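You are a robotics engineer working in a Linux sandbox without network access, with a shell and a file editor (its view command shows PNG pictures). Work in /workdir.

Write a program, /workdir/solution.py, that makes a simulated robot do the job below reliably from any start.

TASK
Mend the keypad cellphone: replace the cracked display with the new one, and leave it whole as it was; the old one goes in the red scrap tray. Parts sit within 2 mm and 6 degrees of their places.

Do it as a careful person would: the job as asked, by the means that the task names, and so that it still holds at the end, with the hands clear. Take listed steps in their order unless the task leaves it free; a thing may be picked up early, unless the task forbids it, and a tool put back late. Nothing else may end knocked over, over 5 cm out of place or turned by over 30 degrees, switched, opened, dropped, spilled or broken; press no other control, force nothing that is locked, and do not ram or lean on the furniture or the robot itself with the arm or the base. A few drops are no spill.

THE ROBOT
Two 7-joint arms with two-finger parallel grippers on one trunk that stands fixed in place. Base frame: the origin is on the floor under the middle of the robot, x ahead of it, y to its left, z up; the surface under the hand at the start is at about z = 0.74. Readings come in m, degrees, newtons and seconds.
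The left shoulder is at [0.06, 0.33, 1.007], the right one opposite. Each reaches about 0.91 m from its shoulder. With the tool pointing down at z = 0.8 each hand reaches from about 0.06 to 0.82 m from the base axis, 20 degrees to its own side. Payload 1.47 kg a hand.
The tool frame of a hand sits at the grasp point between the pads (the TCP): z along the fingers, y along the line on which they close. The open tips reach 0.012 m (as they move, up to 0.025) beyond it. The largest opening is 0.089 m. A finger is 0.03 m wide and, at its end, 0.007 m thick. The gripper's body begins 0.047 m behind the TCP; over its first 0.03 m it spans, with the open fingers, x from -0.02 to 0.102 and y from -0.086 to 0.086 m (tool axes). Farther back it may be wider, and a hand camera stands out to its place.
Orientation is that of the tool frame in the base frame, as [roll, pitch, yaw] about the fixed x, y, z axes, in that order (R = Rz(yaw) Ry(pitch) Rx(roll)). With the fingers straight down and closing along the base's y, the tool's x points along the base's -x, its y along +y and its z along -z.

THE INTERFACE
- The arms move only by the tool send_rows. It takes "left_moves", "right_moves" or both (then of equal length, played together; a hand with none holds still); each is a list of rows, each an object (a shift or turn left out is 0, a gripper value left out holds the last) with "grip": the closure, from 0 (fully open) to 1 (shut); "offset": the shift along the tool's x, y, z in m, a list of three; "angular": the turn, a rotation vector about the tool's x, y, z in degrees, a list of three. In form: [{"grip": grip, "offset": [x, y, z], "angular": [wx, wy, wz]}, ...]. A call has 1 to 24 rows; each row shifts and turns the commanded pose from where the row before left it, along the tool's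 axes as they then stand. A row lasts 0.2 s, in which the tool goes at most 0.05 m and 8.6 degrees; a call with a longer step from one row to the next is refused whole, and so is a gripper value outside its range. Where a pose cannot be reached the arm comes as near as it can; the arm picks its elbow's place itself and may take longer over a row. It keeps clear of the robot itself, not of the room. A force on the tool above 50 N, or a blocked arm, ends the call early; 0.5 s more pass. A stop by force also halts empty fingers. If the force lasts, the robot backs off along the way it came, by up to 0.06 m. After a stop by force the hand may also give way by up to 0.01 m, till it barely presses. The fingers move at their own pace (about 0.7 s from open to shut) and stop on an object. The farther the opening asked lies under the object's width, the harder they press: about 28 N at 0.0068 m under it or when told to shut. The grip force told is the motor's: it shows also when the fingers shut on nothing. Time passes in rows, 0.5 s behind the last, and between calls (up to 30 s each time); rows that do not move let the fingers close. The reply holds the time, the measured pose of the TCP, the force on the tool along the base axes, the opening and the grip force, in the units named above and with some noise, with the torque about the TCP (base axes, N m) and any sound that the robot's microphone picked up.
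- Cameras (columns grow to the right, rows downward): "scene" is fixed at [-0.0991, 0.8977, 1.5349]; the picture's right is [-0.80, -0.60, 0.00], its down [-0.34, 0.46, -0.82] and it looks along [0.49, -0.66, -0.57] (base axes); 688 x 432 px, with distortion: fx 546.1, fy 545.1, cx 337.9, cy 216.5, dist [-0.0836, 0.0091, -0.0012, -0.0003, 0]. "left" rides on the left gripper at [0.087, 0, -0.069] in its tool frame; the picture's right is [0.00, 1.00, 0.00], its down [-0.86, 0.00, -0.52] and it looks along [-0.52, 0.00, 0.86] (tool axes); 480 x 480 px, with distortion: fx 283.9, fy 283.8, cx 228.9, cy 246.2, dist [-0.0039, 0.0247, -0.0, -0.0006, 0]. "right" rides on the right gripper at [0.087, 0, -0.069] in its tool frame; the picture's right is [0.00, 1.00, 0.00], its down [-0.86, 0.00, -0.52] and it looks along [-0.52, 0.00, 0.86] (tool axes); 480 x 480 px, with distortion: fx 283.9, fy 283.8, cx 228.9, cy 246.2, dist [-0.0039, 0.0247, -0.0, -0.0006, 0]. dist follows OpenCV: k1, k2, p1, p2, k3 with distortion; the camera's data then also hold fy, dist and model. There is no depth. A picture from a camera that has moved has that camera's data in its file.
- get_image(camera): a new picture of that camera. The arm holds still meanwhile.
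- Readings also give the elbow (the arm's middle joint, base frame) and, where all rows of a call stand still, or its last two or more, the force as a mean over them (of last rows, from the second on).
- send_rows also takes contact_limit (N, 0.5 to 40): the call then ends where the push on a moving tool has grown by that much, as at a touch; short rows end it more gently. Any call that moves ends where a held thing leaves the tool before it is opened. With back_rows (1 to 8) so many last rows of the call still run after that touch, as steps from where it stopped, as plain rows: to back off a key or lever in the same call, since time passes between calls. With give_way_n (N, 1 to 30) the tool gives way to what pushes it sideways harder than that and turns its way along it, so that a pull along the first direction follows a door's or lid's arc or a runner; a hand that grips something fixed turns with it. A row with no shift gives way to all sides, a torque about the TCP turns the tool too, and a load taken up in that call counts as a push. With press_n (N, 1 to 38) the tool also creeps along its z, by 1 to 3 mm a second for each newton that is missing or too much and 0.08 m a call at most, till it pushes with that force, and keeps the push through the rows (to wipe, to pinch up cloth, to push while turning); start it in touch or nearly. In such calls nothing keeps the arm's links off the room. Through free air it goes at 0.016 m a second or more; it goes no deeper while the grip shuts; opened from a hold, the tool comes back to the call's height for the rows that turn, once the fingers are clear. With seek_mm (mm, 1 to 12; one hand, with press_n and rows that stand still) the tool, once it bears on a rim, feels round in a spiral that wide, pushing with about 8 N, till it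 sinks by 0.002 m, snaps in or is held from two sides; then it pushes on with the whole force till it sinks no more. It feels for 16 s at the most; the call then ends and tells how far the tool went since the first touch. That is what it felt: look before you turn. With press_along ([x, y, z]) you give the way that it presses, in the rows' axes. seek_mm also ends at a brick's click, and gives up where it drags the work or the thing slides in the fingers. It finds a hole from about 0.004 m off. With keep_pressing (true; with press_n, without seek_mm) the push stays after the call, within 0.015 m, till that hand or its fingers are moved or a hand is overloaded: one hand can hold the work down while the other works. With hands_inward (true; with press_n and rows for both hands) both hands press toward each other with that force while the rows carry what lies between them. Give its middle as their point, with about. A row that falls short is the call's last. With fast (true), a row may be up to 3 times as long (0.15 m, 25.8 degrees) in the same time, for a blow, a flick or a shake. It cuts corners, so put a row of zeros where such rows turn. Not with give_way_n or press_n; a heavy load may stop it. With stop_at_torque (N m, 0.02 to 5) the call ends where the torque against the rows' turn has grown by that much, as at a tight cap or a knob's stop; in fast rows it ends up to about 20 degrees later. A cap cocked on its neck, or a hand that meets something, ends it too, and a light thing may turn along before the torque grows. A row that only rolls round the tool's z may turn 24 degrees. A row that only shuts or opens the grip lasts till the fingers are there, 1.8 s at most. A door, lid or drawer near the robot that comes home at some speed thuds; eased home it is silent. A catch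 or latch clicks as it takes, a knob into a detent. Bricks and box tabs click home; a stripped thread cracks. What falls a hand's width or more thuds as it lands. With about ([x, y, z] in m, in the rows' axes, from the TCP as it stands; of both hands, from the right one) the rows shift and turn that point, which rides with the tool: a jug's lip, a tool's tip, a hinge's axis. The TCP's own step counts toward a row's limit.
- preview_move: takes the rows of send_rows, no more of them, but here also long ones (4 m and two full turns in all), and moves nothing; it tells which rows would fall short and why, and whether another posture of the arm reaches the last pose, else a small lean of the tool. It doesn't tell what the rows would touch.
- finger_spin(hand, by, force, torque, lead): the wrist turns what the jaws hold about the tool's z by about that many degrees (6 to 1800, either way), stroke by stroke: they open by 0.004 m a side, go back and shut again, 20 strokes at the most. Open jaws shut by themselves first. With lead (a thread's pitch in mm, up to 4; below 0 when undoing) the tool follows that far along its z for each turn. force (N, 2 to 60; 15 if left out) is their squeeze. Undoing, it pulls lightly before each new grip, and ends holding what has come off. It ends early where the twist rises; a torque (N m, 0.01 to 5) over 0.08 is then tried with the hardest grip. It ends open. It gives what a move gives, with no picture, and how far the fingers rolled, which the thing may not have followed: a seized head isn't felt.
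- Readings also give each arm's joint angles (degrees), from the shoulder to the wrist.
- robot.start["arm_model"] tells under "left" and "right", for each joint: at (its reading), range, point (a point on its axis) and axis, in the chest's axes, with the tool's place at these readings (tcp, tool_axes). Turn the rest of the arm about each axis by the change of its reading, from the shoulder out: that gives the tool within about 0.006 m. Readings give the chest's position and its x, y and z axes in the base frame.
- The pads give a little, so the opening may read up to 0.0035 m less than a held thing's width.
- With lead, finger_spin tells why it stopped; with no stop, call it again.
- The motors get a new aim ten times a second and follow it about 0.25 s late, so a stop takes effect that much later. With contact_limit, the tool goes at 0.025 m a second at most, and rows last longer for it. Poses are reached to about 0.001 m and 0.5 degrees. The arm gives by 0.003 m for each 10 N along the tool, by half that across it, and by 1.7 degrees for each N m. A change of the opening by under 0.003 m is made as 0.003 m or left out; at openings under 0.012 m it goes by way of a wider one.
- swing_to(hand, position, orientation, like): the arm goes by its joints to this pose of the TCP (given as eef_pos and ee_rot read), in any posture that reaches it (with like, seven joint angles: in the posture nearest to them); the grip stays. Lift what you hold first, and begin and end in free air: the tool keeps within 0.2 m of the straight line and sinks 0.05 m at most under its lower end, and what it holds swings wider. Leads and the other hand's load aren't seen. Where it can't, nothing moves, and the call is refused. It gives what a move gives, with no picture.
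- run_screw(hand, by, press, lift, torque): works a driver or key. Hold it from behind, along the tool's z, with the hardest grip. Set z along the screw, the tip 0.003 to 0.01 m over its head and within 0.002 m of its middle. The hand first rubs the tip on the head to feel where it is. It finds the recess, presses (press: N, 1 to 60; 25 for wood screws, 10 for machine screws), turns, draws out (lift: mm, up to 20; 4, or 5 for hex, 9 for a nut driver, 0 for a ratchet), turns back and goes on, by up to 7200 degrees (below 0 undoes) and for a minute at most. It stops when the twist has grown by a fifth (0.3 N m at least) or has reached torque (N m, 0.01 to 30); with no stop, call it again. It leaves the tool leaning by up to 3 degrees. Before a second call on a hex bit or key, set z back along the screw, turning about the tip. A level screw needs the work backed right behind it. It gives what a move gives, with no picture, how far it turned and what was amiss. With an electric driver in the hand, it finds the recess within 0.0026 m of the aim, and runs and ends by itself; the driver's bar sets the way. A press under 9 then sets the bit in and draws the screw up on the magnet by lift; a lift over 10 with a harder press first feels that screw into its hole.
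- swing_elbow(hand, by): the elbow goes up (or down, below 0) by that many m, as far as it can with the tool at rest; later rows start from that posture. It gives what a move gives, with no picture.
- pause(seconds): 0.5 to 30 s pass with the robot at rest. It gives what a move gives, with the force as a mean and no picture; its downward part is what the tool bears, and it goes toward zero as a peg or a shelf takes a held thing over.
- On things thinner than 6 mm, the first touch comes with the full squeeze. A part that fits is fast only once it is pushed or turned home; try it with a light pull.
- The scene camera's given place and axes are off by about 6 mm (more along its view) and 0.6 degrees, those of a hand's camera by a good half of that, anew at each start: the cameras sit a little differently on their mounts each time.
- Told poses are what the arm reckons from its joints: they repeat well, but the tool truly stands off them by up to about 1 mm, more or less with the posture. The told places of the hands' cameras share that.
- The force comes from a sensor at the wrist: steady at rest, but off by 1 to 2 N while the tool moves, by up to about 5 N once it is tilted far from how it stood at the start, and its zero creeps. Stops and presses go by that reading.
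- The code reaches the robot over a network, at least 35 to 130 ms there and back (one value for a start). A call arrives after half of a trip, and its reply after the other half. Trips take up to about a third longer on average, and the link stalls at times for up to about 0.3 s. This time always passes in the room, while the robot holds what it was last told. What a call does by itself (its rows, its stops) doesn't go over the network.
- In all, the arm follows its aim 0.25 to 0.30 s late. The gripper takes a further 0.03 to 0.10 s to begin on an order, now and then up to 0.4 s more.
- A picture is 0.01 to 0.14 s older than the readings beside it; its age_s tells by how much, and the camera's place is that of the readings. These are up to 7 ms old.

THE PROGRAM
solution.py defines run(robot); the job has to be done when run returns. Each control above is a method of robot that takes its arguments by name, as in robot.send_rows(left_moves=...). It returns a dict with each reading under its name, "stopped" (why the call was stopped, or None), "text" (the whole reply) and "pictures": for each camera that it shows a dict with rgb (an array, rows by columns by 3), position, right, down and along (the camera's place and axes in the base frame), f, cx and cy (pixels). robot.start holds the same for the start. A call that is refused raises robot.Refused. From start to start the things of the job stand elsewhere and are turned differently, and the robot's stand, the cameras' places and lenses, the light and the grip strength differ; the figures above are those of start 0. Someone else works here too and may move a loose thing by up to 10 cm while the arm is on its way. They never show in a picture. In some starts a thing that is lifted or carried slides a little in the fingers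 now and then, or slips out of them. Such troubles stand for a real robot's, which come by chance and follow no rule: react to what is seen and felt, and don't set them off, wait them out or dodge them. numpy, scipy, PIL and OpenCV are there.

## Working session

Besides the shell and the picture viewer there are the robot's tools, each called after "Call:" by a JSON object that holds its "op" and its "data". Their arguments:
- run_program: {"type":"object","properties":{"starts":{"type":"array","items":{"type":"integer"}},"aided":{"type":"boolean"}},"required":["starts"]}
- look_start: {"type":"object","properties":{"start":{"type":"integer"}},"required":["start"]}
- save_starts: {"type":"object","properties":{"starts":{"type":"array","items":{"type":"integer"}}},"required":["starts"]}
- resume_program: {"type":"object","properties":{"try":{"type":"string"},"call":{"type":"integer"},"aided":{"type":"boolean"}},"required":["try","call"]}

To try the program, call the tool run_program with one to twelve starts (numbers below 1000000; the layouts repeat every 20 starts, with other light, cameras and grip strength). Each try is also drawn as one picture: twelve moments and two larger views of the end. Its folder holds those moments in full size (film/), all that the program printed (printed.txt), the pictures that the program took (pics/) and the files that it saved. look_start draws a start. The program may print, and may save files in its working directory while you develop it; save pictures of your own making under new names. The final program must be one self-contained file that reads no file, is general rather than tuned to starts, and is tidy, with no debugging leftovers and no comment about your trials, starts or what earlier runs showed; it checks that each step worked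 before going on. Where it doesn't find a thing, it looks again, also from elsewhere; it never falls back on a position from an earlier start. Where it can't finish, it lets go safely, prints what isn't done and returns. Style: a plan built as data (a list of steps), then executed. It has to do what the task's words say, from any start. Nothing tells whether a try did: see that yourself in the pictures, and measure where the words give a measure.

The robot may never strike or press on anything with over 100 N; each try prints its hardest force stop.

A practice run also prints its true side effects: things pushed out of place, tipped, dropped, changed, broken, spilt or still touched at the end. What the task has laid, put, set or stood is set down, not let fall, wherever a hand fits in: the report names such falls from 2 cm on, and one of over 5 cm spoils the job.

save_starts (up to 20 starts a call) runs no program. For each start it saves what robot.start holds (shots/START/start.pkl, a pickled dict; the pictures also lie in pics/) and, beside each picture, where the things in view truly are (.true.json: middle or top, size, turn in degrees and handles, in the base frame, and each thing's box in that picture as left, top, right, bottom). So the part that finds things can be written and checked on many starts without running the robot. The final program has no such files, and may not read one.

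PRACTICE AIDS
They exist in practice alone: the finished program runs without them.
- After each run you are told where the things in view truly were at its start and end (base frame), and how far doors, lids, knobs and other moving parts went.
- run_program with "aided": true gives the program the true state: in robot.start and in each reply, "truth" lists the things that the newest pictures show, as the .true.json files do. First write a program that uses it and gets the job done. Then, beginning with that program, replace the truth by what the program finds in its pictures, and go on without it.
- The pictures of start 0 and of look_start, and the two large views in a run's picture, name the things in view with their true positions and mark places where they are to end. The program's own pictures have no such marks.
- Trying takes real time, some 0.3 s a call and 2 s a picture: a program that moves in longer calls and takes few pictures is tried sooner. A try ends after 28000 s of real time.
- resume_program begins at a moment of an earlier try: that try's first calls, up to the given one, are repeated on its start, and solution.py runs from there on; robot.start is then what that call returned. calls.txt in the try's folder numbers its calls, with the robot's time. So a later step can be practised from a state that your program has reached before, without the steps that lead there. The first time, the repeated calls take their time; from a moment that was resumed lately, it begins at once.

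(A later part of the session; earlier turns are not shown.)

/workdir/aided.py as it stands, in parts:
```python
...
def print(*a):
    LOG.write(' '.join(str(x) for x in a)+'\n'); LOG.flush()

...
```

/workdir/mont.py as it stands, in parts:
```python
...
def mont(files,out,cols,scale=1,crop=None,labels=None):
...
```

```bash
cd /workdir; cat runs/015_start1/log.txt | cut -c1-200
```

```text
both tip 0.7775 [179.9, 0.1, -90.0] [0.03, 0.03, 0.0]
fingerL(-y) tip 0.7776 [-179.9, 0.1, -90.0] [0.03, -0.02, 0.0]
fingerR(+y) tip 0.7775 [-179.9, 0.1, -90.0] [-0.03, -0.01, 0.0]
fingerL(-y) tip 0.7774 [-179.9, 0.1, -90.0] [0.02, -0.01, 0.0]
fingerR(+y) tip 0.7778 [-179.9, 0.1, -90.0] [0.03, -0.01, 0.0]
rim tip 0.7717
overlap 3.3 t 67.1 [0.5581, -0.0071, 0.7985] err [ 0.1 -0.1  0.2] [-179.9, 0.1, -90.0] F [0.0, -0.1, 0.2] T [0.02, -0.06, 0.0] w 0.0388 27.1 []
overlap 3.0 t 71.3 [0.558, -0.0068, 0.7989] err [0.  0.2 0.1] [-179.9, 0.1, -89.9] F [-0.2, 0.0, 0.0] T [0.0, -0.03, 0.02] w 0.0388 26.7 []
overlap 2.5 t 75.7 [0.5583, -0.0068, 0.7994] err [0.3 0.2 0.1] [-179.9, 0.0, -89.9] F [-0.2, -0.3, 0.3] T [0.05, -0.05, 0.0] w 0.0388 26.7 []
overlap 1.9 t 80.1 [0.5583, -0.0075, 0.8025] err [ 0.3 -0.5  2.7] [-179.8, -0.1, -89.9] F [-0.2, -0.1, 3.6] T [0.03, 0.03, -0.01] w 0.032 0.1 []
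overlap 1.5 t 89.0 [0.5585, -0.0081, 0.8024] err [ 0.5 -1.1  2.1] [-179.8, -0.1, -89.9] F [0.0, -0.1, 3.3] T [0.0, 0.06, 0.0] w 0.032 0.2 []
overlap 1.0 t 98.0 [0.5588, -0.0072, 0.8024] err [ 0.8 -0.2  1.6] [-179.8, -0.1, -90.0] F [0.3, 0.0, 2.8] T [0.04, 0.05, 0.0] w 0.032 0.1 []
side 1 on by 3.1 tip 0.7777 [-0.1, 0.1, 0.8]
side 1 on by 1.7 tip 0.7776 [0.2, -0.2, 0.2]
side 1 on by 1.2 tip 0.7769 [-0.2, 0.0, 0.2]
side 1 on by 1.3 tip 0.7772 [0.0, 0.0, 0.5]
side 1 on by 0.5 tip 0.7762 [0.1, -0.2, 0.5]
side 1 on by 0.1 tip 0.7736 [0.1, -0.4, -0.1]
side 1 on by -0.8 tip 0.7742 [0.2, -0.3, 0.0]
side -1 on by 3.0 tip 0.7774 [0.0, -0.2, 0.8]
side -1 on by 1.4 tip 0.7772 [-0.1, -0.2, 0.6]
side -1 on by 2.0 tip 0.7775 [0.0, 0.0, 0.1]
side -1 on by 1.3 tip 0.7775 [0.6, -0.1, 0.3]
side -1 on by 0.4 tip 0.7768 [0.4, -0.2, -0.3]
side -1 on by -0.3 tip 0.7741 [0.1, -0.2, -0.1]
side -1 on by -0.4 tip 0.7737 [-0.1, 0.0, -0.3]
```

```bash
cd /workdir && ls && cat lib0.py && cat aided.py && cat mont.py && ls runs
```

```text
aided.py
lib0.py
mont.py
my
pics
runs
shots
solution.py
start0
import numpy as np, pickle, cv2
from scipy.spatial.transform import Rotation as Rot

def down(yaw):
    c,s=np.cos(np.radians(yaw)),np.sin(np.radians(yaw))
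    x=np.array([c,s,0.]);z=np.array([0,0,-1.])
    return np.column_stack([x,np.cross(z,x),z])
def tip(w):
    return np.interp(w,[0,0.0181,0.0329,0.0389,0.0466,0.0581,0.0707,0.0888],[0.0248,0.0254,0.0248,0.0243,0.0234,0.0214,0.0186,0.0124])
def G(w): return float(np.clip(1-w/0.0888,0,1))

LOG=open('log.txt','w')
def print(*a):
    LOG.write(' '.join(str(x) for x in a)+'\n'); LOG.flush()

class X:
    def __init__(s,robot):
        s.r=robot; s.last=robot.start
        s.cmd={h:s.pose(h) for h in ('left','right')}
    def pose(s,h='left'):
        return np.array(s.last[h+'_eef_pos']),Rot.from_euler('xyz',s.last[h+'_ee_rot'],degrees=True).as_matrix()
    def show(s,tag,h='left'):
        l=s.last
        print(tag,'t',l['time'],l[h+'_eef_pos'],'err',np.round((s.pose(h)[0]-s.cmd[h][0])*1000,1),l[h+'_ee_rot'],'F',l[h+'_contact_force'],'T',l[h+'_ft_torque'],'w',l[h+'_grip_width'],l[h+'_grip_force'],[x[:14] for x in l['text'].split('\n') if not x.startswith(('left_','right_','chest','time','left joints','stops so','right joints'))])
    def rows(s,rows,h='left',**k):
        s.last=s.r.send_rows(**{h+'_moves':rows},**k); return s.last
    def move(s,p,R=None,h='left',step=0.04,grip=None,**k):
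        p0,R0=s.cmd[h]
        if R is None: R=R0
        p=np.array(p,float)
        rv=Rot.from_matrix(R0.T@R).as_rotvec()
        n=int(max(1,np.ceil(np.linalg.norm(p-p0)/step),np.ceil(np.degrees(np.linalg.norm(rv))/8)))
        rows=[]
        for i in range(n):
            Ri=R0@Rot.from_rotvec(rv*i/n).as_matrix()
            r={'offset':(Ri.T@(p-p0)/n).tolist(),'angular':np.degrees(rv/n).tolist()}
            if grip is not None: r['grip']=grip
            rows.append(r)
        s.cmd[h]=(p,R)
        for i in range(0,n,24):
            s.rows(rows[i:i+24],h,**k)
            if s.last['stopped']:
                d=p-p0; t=(s.pose(h)[0]-p0)@d/(d@d)
                s.cmd[h]=(p0+t*d,R)
                break
    def rel(s,d,h='left',**k):
        s.move(s.cmd[h][0]+np.array(d),None,h,**k)
    def grip(s,g,h='left'):
        s.rows([{'grip':g}],h)
    def pause(s,t=0.5): s.last=s.r.pause(seconds=t)
    def pic(s,name,cam='left',what=None):
        g=s.r.get_image(camera=cam); r=s.last
        p=g['pictures'][cam]
        d=dict(p); 
        for h in ('left','right'):
            d[h+'_pos']=r[h+'_eef_pos']; d[h+'_rot']=r[h+'_ee_rot']; d[h+'_w']=r[h+'_grip_width']; d[h+'_j']=r[h+'_joint angles']
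        d['truth']=g.get('truth'); s.g=g
        pickle.dump(d,open(name+'.pkl','wb'))
        cv2.imwrite(name+'.png',p['rgb'][:,:,::-1])
        for t in g.get('truth') or []:
            if 'centre' in t and what and what in t['name']: print('     ',name,t['name'],t['centre'],t['yaw'],t['tilt'],t['foot_top_z'])
        return p
import numpy as np, pickle, cv2
from scipy.spatial.transform import Rotation as Rot

def down(yaw):
    c,s=np.cos(np.radians(yaw)),np.sin(np.radians(yaw))
    x=np.array([c,s,0.]);z=np.array([0,0,-1.])
    return np.column_stack([x,np.cross(z,x),z])
def tip(w):
    return np.interp(w,[0,0.0181,0.0329,0.0389,0.0466,0.0581,0.0707,0.0888],[0.0248,0.0254,0.0248,0.0243,0.0234,0.0214,0.0186,0.0124])
def G(w): return float(np.clip(1-w/0.0888,0,1))

LOG=open('log.txt','w')
def print(*a):
    LOG.write(' '.join(str(x) for x in a)+'\n'); LOG.flush()

class X:
    def __init__(s,robot):
        s.r=robot; s.last=robot.start
        s.cmd={h:s.pose(h) for h in ('left','right')}
    def pose(s,h='left'):
        return np.array(s.last[h+'_eef_pos']),Rot.from_euler('xyz',s.last[h+'_ee_rot'],degrees=True).as_matrix()
    def show(s,tag,h='left'):
        l=s.last
        print(tag,'t',l['time'],l[h+'_eef_pos'],'err',np.round((s.pose(h)[0]-s.cmd[h][0])*1000,1),l[h+'_ee_rot'],'F',l[h+'_contact_force'],'T',l[h+'_ft_torque'],'w',l[h+'_grip_width'],l[h+'_grip_force'],[x[:14] for x in l['text'].split('\n') if not x.startswith(('left_','right_','chest','time','left joints','stops so','right joints'))])
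    def rows(s,rows,h='left',**k):
        s.last=s.r.send_rows(**{h+'_moves':rows},**k); return s.last
    def move(s,p,R=None,h='left',step=0.04,grip=None,**k):
        p0,R0=s.cmd[h]
        if R is None: R=R0
        p=np.array(p,float)
        rv=Rot.from_matrix(R0.T@R).as_rotvec()
        n=int(max(1,np.ceil(np.linalg.norm(p-p0)/step),np.ceil(np.degrees(np.linalg.norm(rv))/8)))
        rows=[]
        for i in range(n):
            Ri=R0@Rot.from_rotvec(rv*i/n).as_matrix()
            r={'offset':(Ri.T@(p-p0)/n).tolist(),'angular':np.degrees(rv/n).tolist()}
            if grip is not None: r['grip']=grip
            rows.append(r)
        s.cmd[h]=(p,R)
        for i in range(0,n,24):
            s.rows(rows[i:i+24],h,**k)
            if s.last['stopped']:
                d=p-p0; t=(s.pose(h)[0]-p0)@d/(d@d)
                s.cmd[h]=(p0+t*d,R)
                break
    def rel(s,d,h='left',**k):
        s.move(s.cmd[h][0]+np.array(d),None,h,**k)
    def grip(s,g,h='left'):
        s.rows([{'grip':g}],h)
    def pause(s,t=0.5): s.last=s.r.pause(seconds=t)
    def pic(s,name,cam='left',what=None):
        g=s.r.get_image(camera=cam); r=s.last
        p=g['pictures'][cam]
        d=dict(p); 
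        for h in ('left','right'):
            d[h+'_pos']=r[h+'_eef_pos']; d[h+'_rot']=r[h+'_ee_rot']; d[h+'_w']=r[h+'_grip_width']; d[h+'_j']=r[h+'_joint angles']
        d['truth']=g.get('truth'); s.g=g
        pickle.dump(d,open(name+'.pkl','wb'))
        cv2.imwrite(name+'.png',p['rgb'][:,:,::-1])
        for t in g.get('truth') or []:
            if 'centre' in t and what and what in t['name']: print('     ',name,t['name'],t['centre'],t['yaw'],t['tilt'],t['foot_top_z'])
        return p

def run(robot):
    x=X(robot); cnt=[0]
    def pic(tag):
        cnt[0]+=1; x.pic('%02d_%s'%(cnt[0],tag))
    def tr(name):
        for src in (x.g,x.last,robot.start):
            for t in src.get('truth') or []:
                if name in t['name'] and 'centre' in t: return t
    def rel(name):
        t=tr(name); p,R=x.pose()
        print('   REL',name,np.round(R.T@(np.array(t['centre'])-p)*1000,1),'yaw',t['yaw'],x.last['left_ee_rot'][2],'tilt',t['tilt'],'w',x.last['left_grip_width'],'t',x.last['time'])
    def mv(p,R=None,**k):
        x.move(p,R,**k)
        ex=[l for l in x.last['text'].split('\n') if not l.startswith(('left','right','chest','time','stops so'))]
        if ex and not (k.get('contact_limit') and 'as much as' in ex[0]): print('   NOTE',ex)
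    def fine(p,R,tol=0.0004):
        p=np.array(p); mv(p,R,step=0.01)
        for i in range(5):
            e=x.pose()[0]-p
            if abs(e).max()<tol: break
            x.rel(-0.7*e); x.cmd['left']=(p,R)
    def touch(d=0.012):
        mv(x.cmd['left'][0]-[0,0,d],step=0.001,contact_limit=2); return x.pose()[0][2]
    def press(fmax,zmin):
        rad=x.cmd['left'][0][:2]-[0.06,0.33]; rad/=np.linalg.norm(rad)
        for i in range(16):
            F=np.array(x.last['left_contact_force'])
            x.rel([*(F[:2]*0.0002-rad*0.0007),-0.002],step=0.001)
            F=x.last['left_contact_force']
            if 'heard' in x.last['text'] or F[2]>fmax or x.pose()[0][2]<zmin: break
        print('   PRESS',F,x.pose()[0][2],'heard' in x.last['text'],x.last['left_grip_width'])
        return 'heard' in x.last['text']
    x.g=robot.start
    c=tr('cover'); yaw=c['yaw']; R=down(yaw); U=R[:,0]; V=R[:,1]*np.sign(-R[0,1])
    C=np.array(c['centre'])*[1,1,0]; D=np.array(tr('cracked')['centre'])*[1,1,0]; Z=np.array([0,0,1.])
    x.move([0.25,-0.42,1.07],h='right')
    mv(C+Z*1.0-0.05*U,R); pic('over')
    mv(C+Z*0.87-0.02*U,R); pic('cal')
    mv(C+Z*0.84,down(yaw-60)); pic('cal')
    mv(C+Z*0.84,down(yaw+45)); pic('cal')
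    mv(C+Z*0.83-0.04*U,R); pic('cal')
    W={'cover':0.047,'retainer':0.039,'cracked':0.033,'new':0.033}
    def pick(name,dz,pull=False):
        print('PICK',name)
        w=W[name]
        for k in range(2):
            t=tr(name); P=np.array(t['centre'])*[1,1,0]; Rp=down(t['yaw']); zb=t['foot_top_z'][0]
            mv([*x.cmd['left'][0][:2],max(0.82,x.cmd['left'][0][2])])
            mv(P+Z*(zb+0.058)-0.03*Rp[:,0],Rp,grip=G(w+0.009)); pic('look_'+name)
            if np.allclose(tr(name)['centre'],t['centre'],atol=0.003): break
            print('   MOVED',t,tr(name))
        mv(P+Z*(zb+0.04),Rp)
        fine(P+Z*(zb+dz+tip(w)),Rp); pic('pre_'+name)
        x.grip(G(w-0.008)); pic('grip_'+name); rel(name); g=x.pose()[0]
        if pull:
            for i in range(8):
                x.rel([0,0,0.003],step=0.001); F=x.last['left_contact_force']
                if 'heard' in x.last['text'] or x.pose()[0][2]>g[2]+0.003: break
                F0=F; print('   pull',F)
        mv([*x.cmd['left'][0][:2],0.812],step=0.01); pic('held_'+name); rel(name)
        return g
    def put(name,P,Rp,z):
        mv(P+Z*0.812,Rp,step=0.02); pic('held_'+name); rel(name)
        mv(P+Z*(z+0.006+0.025),Rp,step=0.01); touch(); rel(name)
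        x.grip(G(W[name]+0.009)); mv(P+Z*0.82,Rp,step=0.02); pic('put_'+name)
    def seat(name,g):
        mv([*g[:2],0.812],R,step=0.02); pic('held_'+name); rel(name)
        fine(g+Z*0.006,R,0.0003); pic('hover_'+name); rel(name)
        z=touch(); print('   touch',z-g[2]); pic('touch_'+name)
        if name!='new': ok=press(19,g[2]-0.0005)
        mv([*g[:2],x.pose()[0][2]],R)
        x.grip(G(W[name]+0.009)); mv(g+Z*0.015,R)
        if name!='new' and not ok:
            x.grip(G(0.023)); touch(0.02); press(38,0); mv(g+Z*0.015,R)
        mv([*(g-0.03*U)[:2],0.831],R,grip=G(W[name]+0.009)); pic('done_'+name); print('   DONE',tr(name))
    gc=pick('cover',0.0015,True); put('cover',C+0.16*V+0.02*U,R,0.74)
    gr=pick('retainer',0.001,True); put('retainer',D+0.08*V+0.03*U,R,0.74)
    gd=pick('cracked',0.0016)
    t=tr('tray'); put('cracked',np.array(t['centre'])*[1,1,0],down(t['yaw']),0.744)
    pick('new',0.001); seat('new',gd)
    pick('retainer',0.001); seat('retainer',gr)
    pick('cover',0.0015); seat('cover',gc)
    mv(C+Z*0.95-0.05*U,R); pic('end')
import sys,cv2,numpy as np
def mont(files,out,cols,scale=1,crop=None,labels=None):
    ims=[]
    for i,f in enumerate(files):
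        im=cv2.imread(f) if isinstance(f,str) else f
        if crop: im=im[crop[1]:crop[3],crop[0]:crop[2]]
        if scale!=1: im=cv2.resize(im,None,fx=scale,fy=scale,interpolation=cv2.INTER_CUBIC if scale>1 else cv2.INTER_AREA)
        im=im.copy()
        cv2.putText(im,str(labels[i]) if labels else str(i),(5,18),0,0.6,(0,255,255),2)
        ims.append(im)
    H=max(i.shape[0] for i in ims);W=max(i.shape[1] for i in ims)
    ims=[np.pad(i,((0,H-i.shape[0]),(0,W-i.shape[1]),(0,0))) for i in ims]
    while len(ims)%cols: ims.append(np.zeros_like(ims[0]))
    cv2.imwrite(out,np.vstack([np.hstack(ims[i:i+cols]) for i in range(0,len(ims),cols)]))
002_start0
003_start0
004_start0
005_start0
006_start0
007_start0
008_start0
009_start0
010_start0
011_start0
012_start0
013_start0
014_start1
014_start2
014_start3
014_start4
014_start5
014_start6
015_start1
```

```bash
cd /workdir && ls runs/014_start6 runs/014_start3 | head -120; cat shots/0/pics/*left.true.json | head -c 3000
```

```text
runs/014_start3:
01_over.pkl
01_over.png
02_cal.pkl
02_cal.png
03_cal.pkl
03_cal.png
04_cal.pkl
04_cal.png
05_cal.pkl
05_cal.png
06_look_cover.pkl
06_look_cover.png
07_pre_cover.pkl
07_pre_cover.png
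08_grip_cover.pkl
08_grip_cover.png
09_held_cover.pkl
09_held_cover.png
10_held_cover.pkl
10_held_cover.png
11_put_cover.pkl
11_put_cover.png
12_look_retainer.pkl
12_look_retainer.png
13_pre_retainer.pkl
13_pre_retainer.png
14_grip_retainer.pkl
14_grip_retainer.png
15_held_retainer.pkl
15_held_retainer.png
16_held_retainer.pkl
16_held_retainer.png
17_put_retainer.pkl
17_put_retainer.png
18_look_cracked.pkl
18_look_cracked.png
19_pre_cracked.pkl
19_pre_cracked.png
20_grip_cracked.pkl
20_grip_cracked.png
21_held_cracked.pkl
21_held_cracked.png
22_held_cracked.pkl
22_held_cracked.png
23_put_cracked.pkl
23_put_cracked.png
24_look_new.pkl
24_look_new.png
25_pre_new.pkl
25_pre_new.png
26_grip_new.pkl
26_grip_new.png
27_held_new.pkl
27_held_new.png
28_held_new.pkl
28_held_new.png
29_hover_new.pkl
29_hover_new.png
30_touch_new.pkl
30_touch_new.png
31_done_new.pkl
31_done_new.png
32_look_retainer.pkl
32_look_retainer.png
33_pre_retainer.pkl
33_pre_retainer.png
34_grip_retainer.pkl
34_grip_retainer.png
35_held_retainer.pkl
35_held_retainer.png
36_held_retainer.pkl
36_held_retainer.png
37_hover_retainer.pkl
37_hover_retainer.png
38_touch_retainer.pkl
38_touch_retainer.png
39_done_retainer.pkl
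39_done_retainer.png
40_look_cover.pkl
40_look_cover.png
41_pre_cover.pkl
41_pre_cover.png
42_grip_cover.pkl
42_grip_cover.png
43_held_cover.pkl
43_held_cover.png
44_held_cover.pkl
44_held_cover.png
45_hover_cover.pkl
45_hover_cover.png
46_touch_cover.pkl
46_touch_cover.png
47_done_cover.pkl
47_done_cover.png
48_end.pkl
48_end.png
calls.txt
film
film.png
log.txt
pics
printed.txt
solution.py

runs/014_start6:
01_over.pkl
01_over.png
02_cal.pkl
02_cal.png
03_cal.pkl
03_cal.png
04_cal.pkl
04_cal.png
05_cal.pkl
05_cal.png
06_look_cover.pkl
06_look_cover.png
07_pre_cover.pkl
07_pre_cover.png
{"time_s": 0.0, "things": [{"name": "new display", "centre": [0.343, 0.19, 0.755], "size": [0.04, 0.033, 0.004], "yaw": -85.0, "tilt": 0, "foot_top_z": [0.753, 0.757], "box": [240, 115, 271, 145]}, {"name": "steel display retainer", "centre": [0.458, 0.043, 0.775], "size": [0.046, 0.039, 0.005], "yaw": -90.0, "tilt": 0, "foot_top_z": [0.773, 0.778]}, {"name": "blue keypad cover", "centre": [0.458, 0.017, 0.777], "size": [0.112, 0.047, 0.007], "yaw": -90.0, "tilt": 0, "foot_top_z": [0.773, 0.78], "box": [95, 199, 176, 229]}, {"name": "cracked display", "centre": [0.458, 0.043, 0.775], "size": [0.04, 0.033, 0.004], "yaw": -90.0, "tilt": 0, "foot_top_z": [0.773, 0.777], "box": [140, 205, 167, 224]}, {"name": "red scrap tray", "top": [0.463, -0.151, 0.744], "size": [0.086, 0.11], "yaw": -90.0}, {"name": "red scrap tray", "centre": [0.463, -0.151, 0.752], "size": [0.095, 0.12, 0.024], "yaw": -90.0, "tilt": 0, "foot_top_z": [0.74, 0.764], "box": [-20, 169, 76, 246]}, {"name": "small parts board", "centre": [0.415, 0.196, 0.746], "size": [0.116, 0.22, 0.013], "yaw": -85.0, "tilt": 0, "foot_top_z": [0.74, 0.753], "box": [210, 94, 298, 245]}, {"name": "screen spray bottle", "centre": [0.473, 0.33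, 0.797], "size": [0.042, 0.042, 0.113], "yaw": -90.0, "tilt": 0, "foot_top_z": [0.74, 0.853], "box": [324, 202, 372, 253]}, {"name": "teal spray cap", "centre": [0.328, 0.332, 0.758], "size": [0.026, 0.026, 0.036], "yaw": 90.0, "tilt": 0, "foot_top_z": [0.74, 0.776], "box": [349, 106, 381, 131]}, {"name": "black spray nozzle", "centre": [0.393, 0.335, 0.748], "size": [0.014, 0.014, 0.016], "yaw": 90.0, "tilt": 0, "foot_top_z": [0.74, 0.756], "box": [346, 159, 360, 172]}, {"name": "keypad cellphone leaflet", "centre": [0.696, 0.097, 0.873], "size": [0.42, 0.193, 0.265], "yaw": -89.0, "tilt": 0, "foot_top_z": [0.74, 1.005], "box": [41, 275, 342, 476]}]}
```

```bash
cd /workdir && python3 -c "
from mont import mont
import glob
f=sorted(glob.glob('runs/014_start6/*.png'))
f=[x for x in f if x.split('/')[-1][:2] in ('01','02','03','04','05','06','07','09','11','12','13','15')]
mont(f,'my/m.png',4,1,labels=[x.split('/')[-1][:-4] for x in f])
f=sorted(glob.glob('runs/014_start6/*.png'))
f=[x for x in f if x.split('/')[-1][:2] in ('17','18','19','21','23','24','25','27','29','31','39','47')]
mont(f,'my/m2.png',4,1,labels=[x.split('/')[-1][:-4] for x in f])
"
```

```text
(no output)
```

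View /workdir/my/m.png

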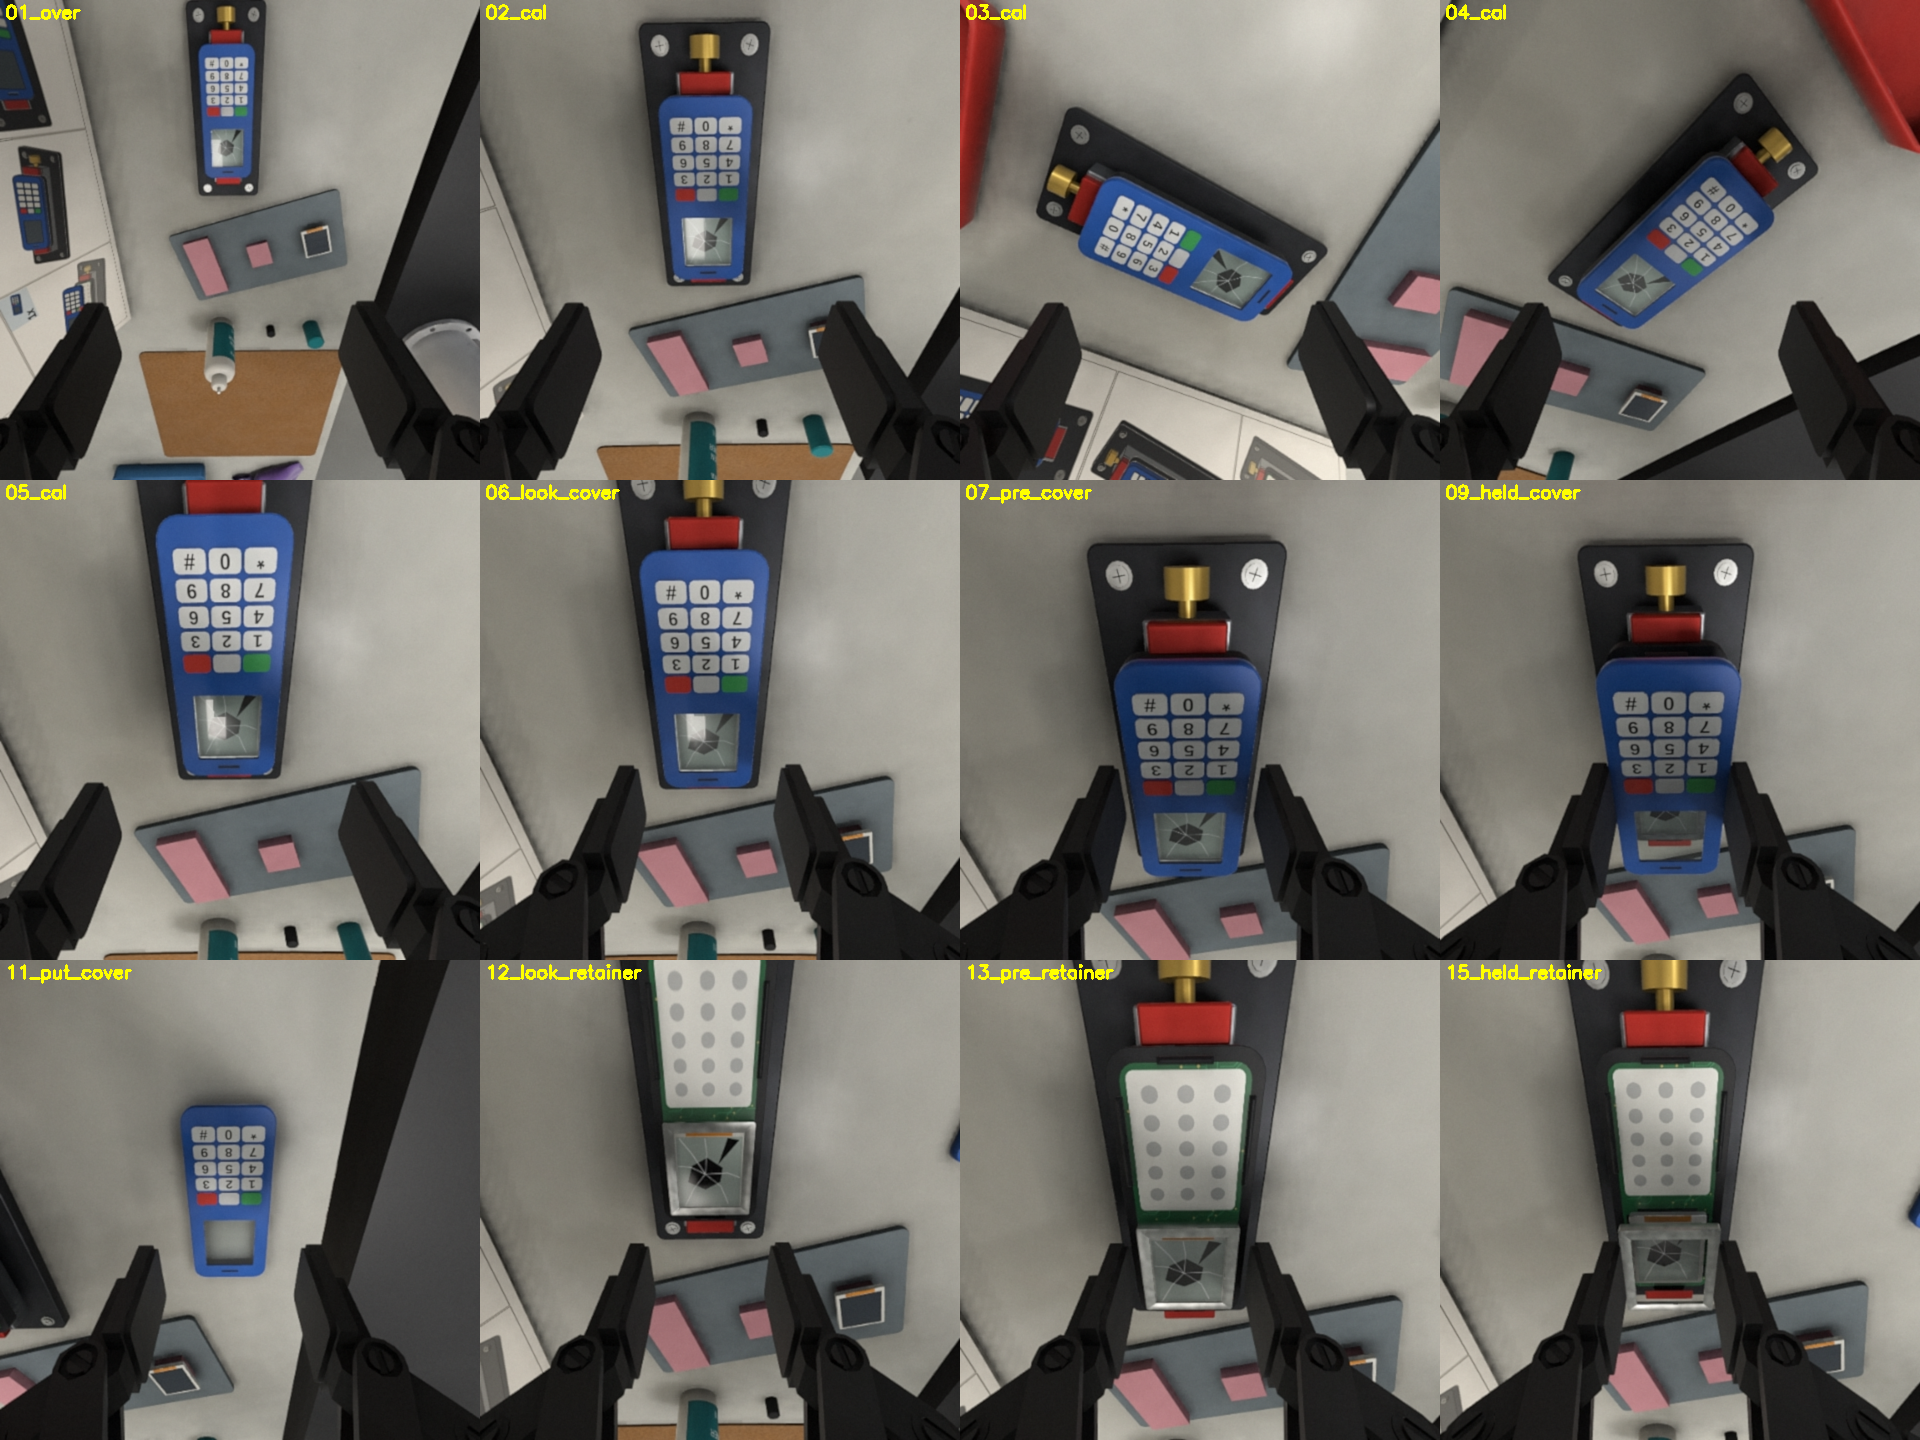

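View /workdir/my/m2.png

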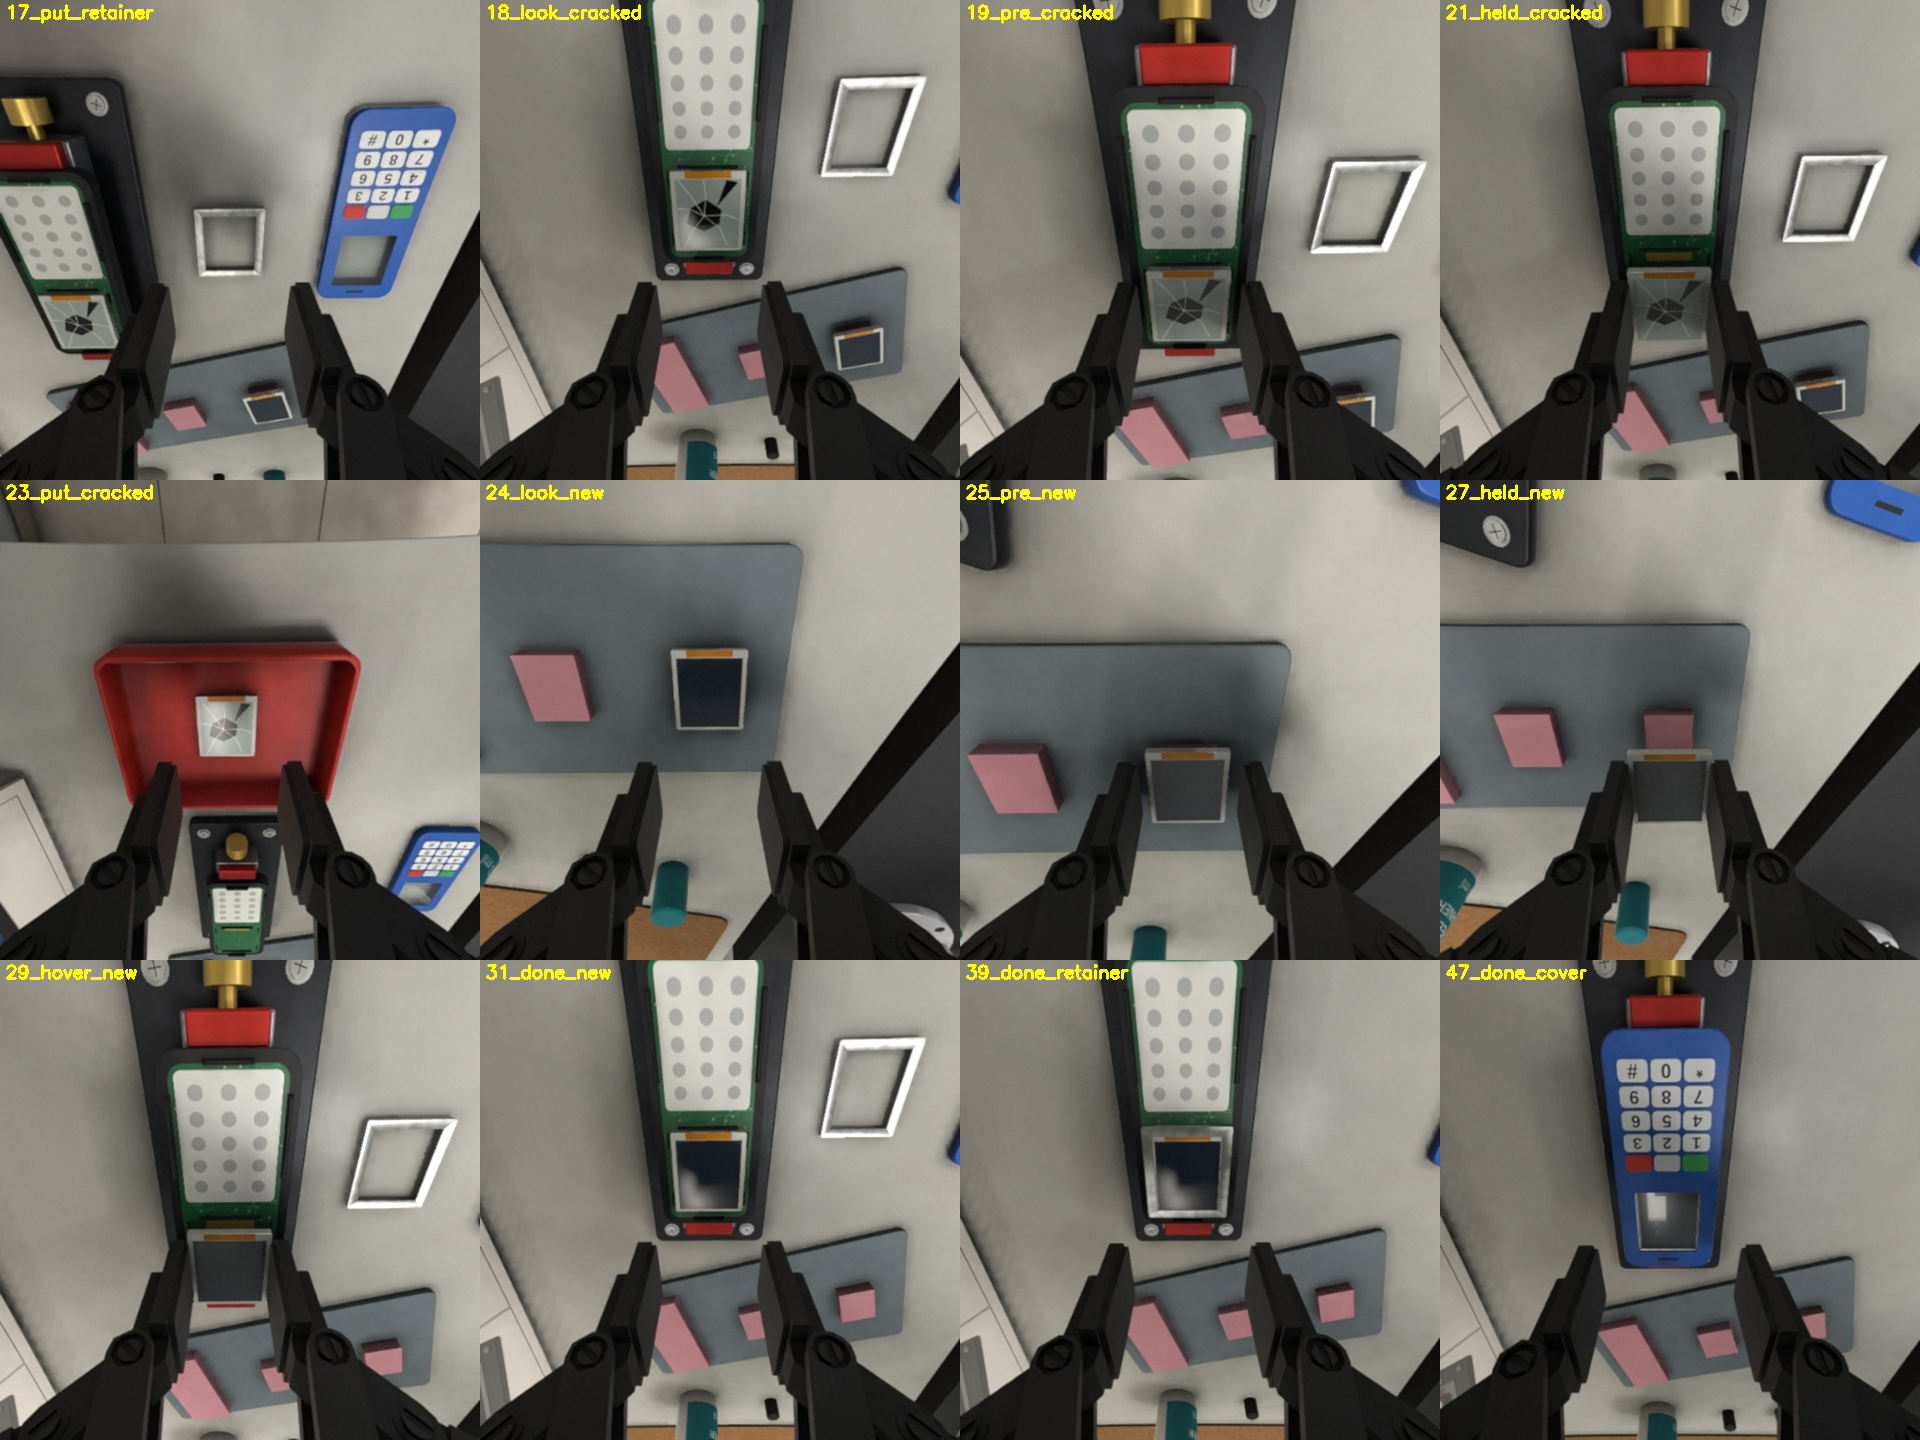

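```bash
cd /workdir && python3 -c "
import json,glob,numpy as np
from mont import mont
for s in range(20):
    T={}
    for f in glob.glob(f'shots/{s}/pics/*.true.json'):
        for t in json.load(open(f))['things']:
            if 'centre' in t: T[t['name']]=t
    o=[]
    for n in ('blue keypad cover','red scrap tray','new display'):
        c=np.array(T[n]['centre'][:2]); o.append('%s %s yaw %4d L %.3f R %.3f'%(n[:4],c,T[n]['yaw'],np.linalg.norm(c-[.06,.33]),np.linalg.norm(c-[.06,-.33])))
    print(s,' | '.join(o))
mont([f'shots/{s}/pics/000_scene.png' for s in range(20)],'my/m.png',4,0.72)
"; ls shots/0/pics
```

```text
0 blue [0.458 0.017] yaw  -90 L 0.506 R 0.528 | red  [ 0.463 -0.151] yaw  -90 L 0.628 R 0.441 | new  [0.343 0.19 ] yaw  -85 L 0.316 R 0.592
1 blue [ 0.558 -0.033] yaw  -90 L 0.616 R 0.580 | red  [ 0.563 -0.201] yaw  -90 L 0.731 R 0.519 | new  [0.489 0.165] yaw  -90 L 0.460 R 0.655
2 blue [ 0.583 -0.064] yaw -135 L 0.655 R 0.587 | red  [ 0.468 -0.187] yaw -135 L 0.659 R 0.432 | new  [0.639 0.175] yaw -133 L 0.599 R 0.768
3 blue [0.408 0.017] yaw  -90 L 0.468 R 0.491 | red  [ 0.413 -0.151] yaw  -90 L 0.597 R 0.396 | new  [0.354 0.187] yaw  -93 L 0.327 R 0.595
4 blue [0.508 0.017] yaw  -90 L 0.547 R 0.567 | red  [ 0.513 -0.151] yaw  -90 L 0.661 R 0.487 | new  [0.355 0.175] yaw  -88 L 0.333 R 0.585
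5 blue [0.408 0.017] yaw  -90 L 0.468 R 0.491 | red  [ 0.413 -0.151] yaw  -90 L 0.597 R 0.396 | new  [0.323 0.197] yaw  -85 L 0.295 R 0.589
6 blue [ 0.408 -0.033] yaw  -90 L 0.503 R 0.458 | red  [ 0.413 -0.201] yaw  -90 L 0.638 R 0.376 | new  [0.297 0.115] yaw  -73 L 0.320 R 0.504
7 blue [0.458 0.067] yaw  -90 L 0.477 R 0.562 | red  [ 0.463 -0.101] yaw  -90 L 0.590 R 0.464 | new  [0.392 0.274] yaw  -97 L 0.337 R 0.689
8 blue [ 0.458 -0.033] yaw  -90 L 0.539 R 0.497 | red  [ 0.463 -0.201] yaw  -90 L 0.667 R 0.423 | new  [0.382 0.139] yaw  -88 L 0.374 R 0.569
9 blue [ 0.408 -0.083] yaw  -90 L 0.540 R 0.427 | red  [ 0.413 -0.251] yaw  -90 L 0.680 R 0.362 | new  [0.34  0.078] yaw  -79 L 0.377 R 0.495
10 blue [0.408 0.017] yaw  -90 L 0.468 R 0.491 | red  [ 0.413 -0.151] yaw  -90 L 0.597 R 0.396 | new  [0.274 0.175] yaw  -82 L 0.264 R 0.548
11 blue [0.408 0.017] yaw  -90 L 0.468 R 0.491 | red  [ 0.413 -0.151] yaw  -90 L 0.597 R 0.396 | new  [0.366 0.179] yaw -101 L 0.341 R 0.594
12 blue [ 0.408 -0.083] yaw  -90 L 0.540 R 0.427 | red  [ 0.293 -0.055] yaw -139 L 0.450 R 0.360 | new  [0.337 0.106] yaw  -91 L 0.356 R 0.517
13 blue [0.408 0.017] yaw  -90 L 0.468 R 0.491 | red  [ 0.413 -0.151] yaw  -90 L 0.597 R 0.396 | new  [0.278 0.197] yaw -102 L 0.255 R 0.570
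14 blue [0.408 0.067] yaw  -90 L 0.436 R 0.528 | red  [ 0.413 -0.101] yaw  -90 L 0.557 R 0.421 | new  [0.313 0.22 ] yaw  -74 L 0.276 R 0.605
15 blue [0.408 0.017] yaw  -90 L 0.468 R 0.491 | red  [ 0.413 -0.151] yaw  -90 L 0.597 R 0.396 | new  [0.349 0.167] yaw  -80 L 0.332 R 0.575
16 blue [0.458 0.067] yaw  -90 L 0.477 R 0.562 | red  [ 0.463 -0.101] yaw  -90 L 0.590 R 0.464 | new  [0.334 0.266] yaw -103 L 0.281 R 0.656
17 blue [0.408 0.017] yaw  -90 L 0.468 R 0.491 | red  [ 0.413 -0.151] yaw  -90 L 0.597 R 0.396 | new  [0.371 0.199] yaw  -85 L 0.337 R 0.614
18 blue [ 0.458 -0.033] yaw  -90 L 0.539 R 0.497 | red  [ 0.463 -0.201] yaw  -90 L 0.667 R 0.423 | new  [0.354 0.112] yaw  -88 L 0.366 R 0.531
19 blue [ 0.458 -0.033] yaw  -90 L 0.539 R 0.497 | red  [ 0.463 -0.201] yaw  -90 L 0.667 R 0.423 | new  [0.328 0.165] yaw  -99 L 0.315 R 0.563
000_left.json
000_left.png
000_left.true.json
000_right.json
000_right.png
000_right.true.json
000_scene.json
000_scene.png
000_scene.true.json
```

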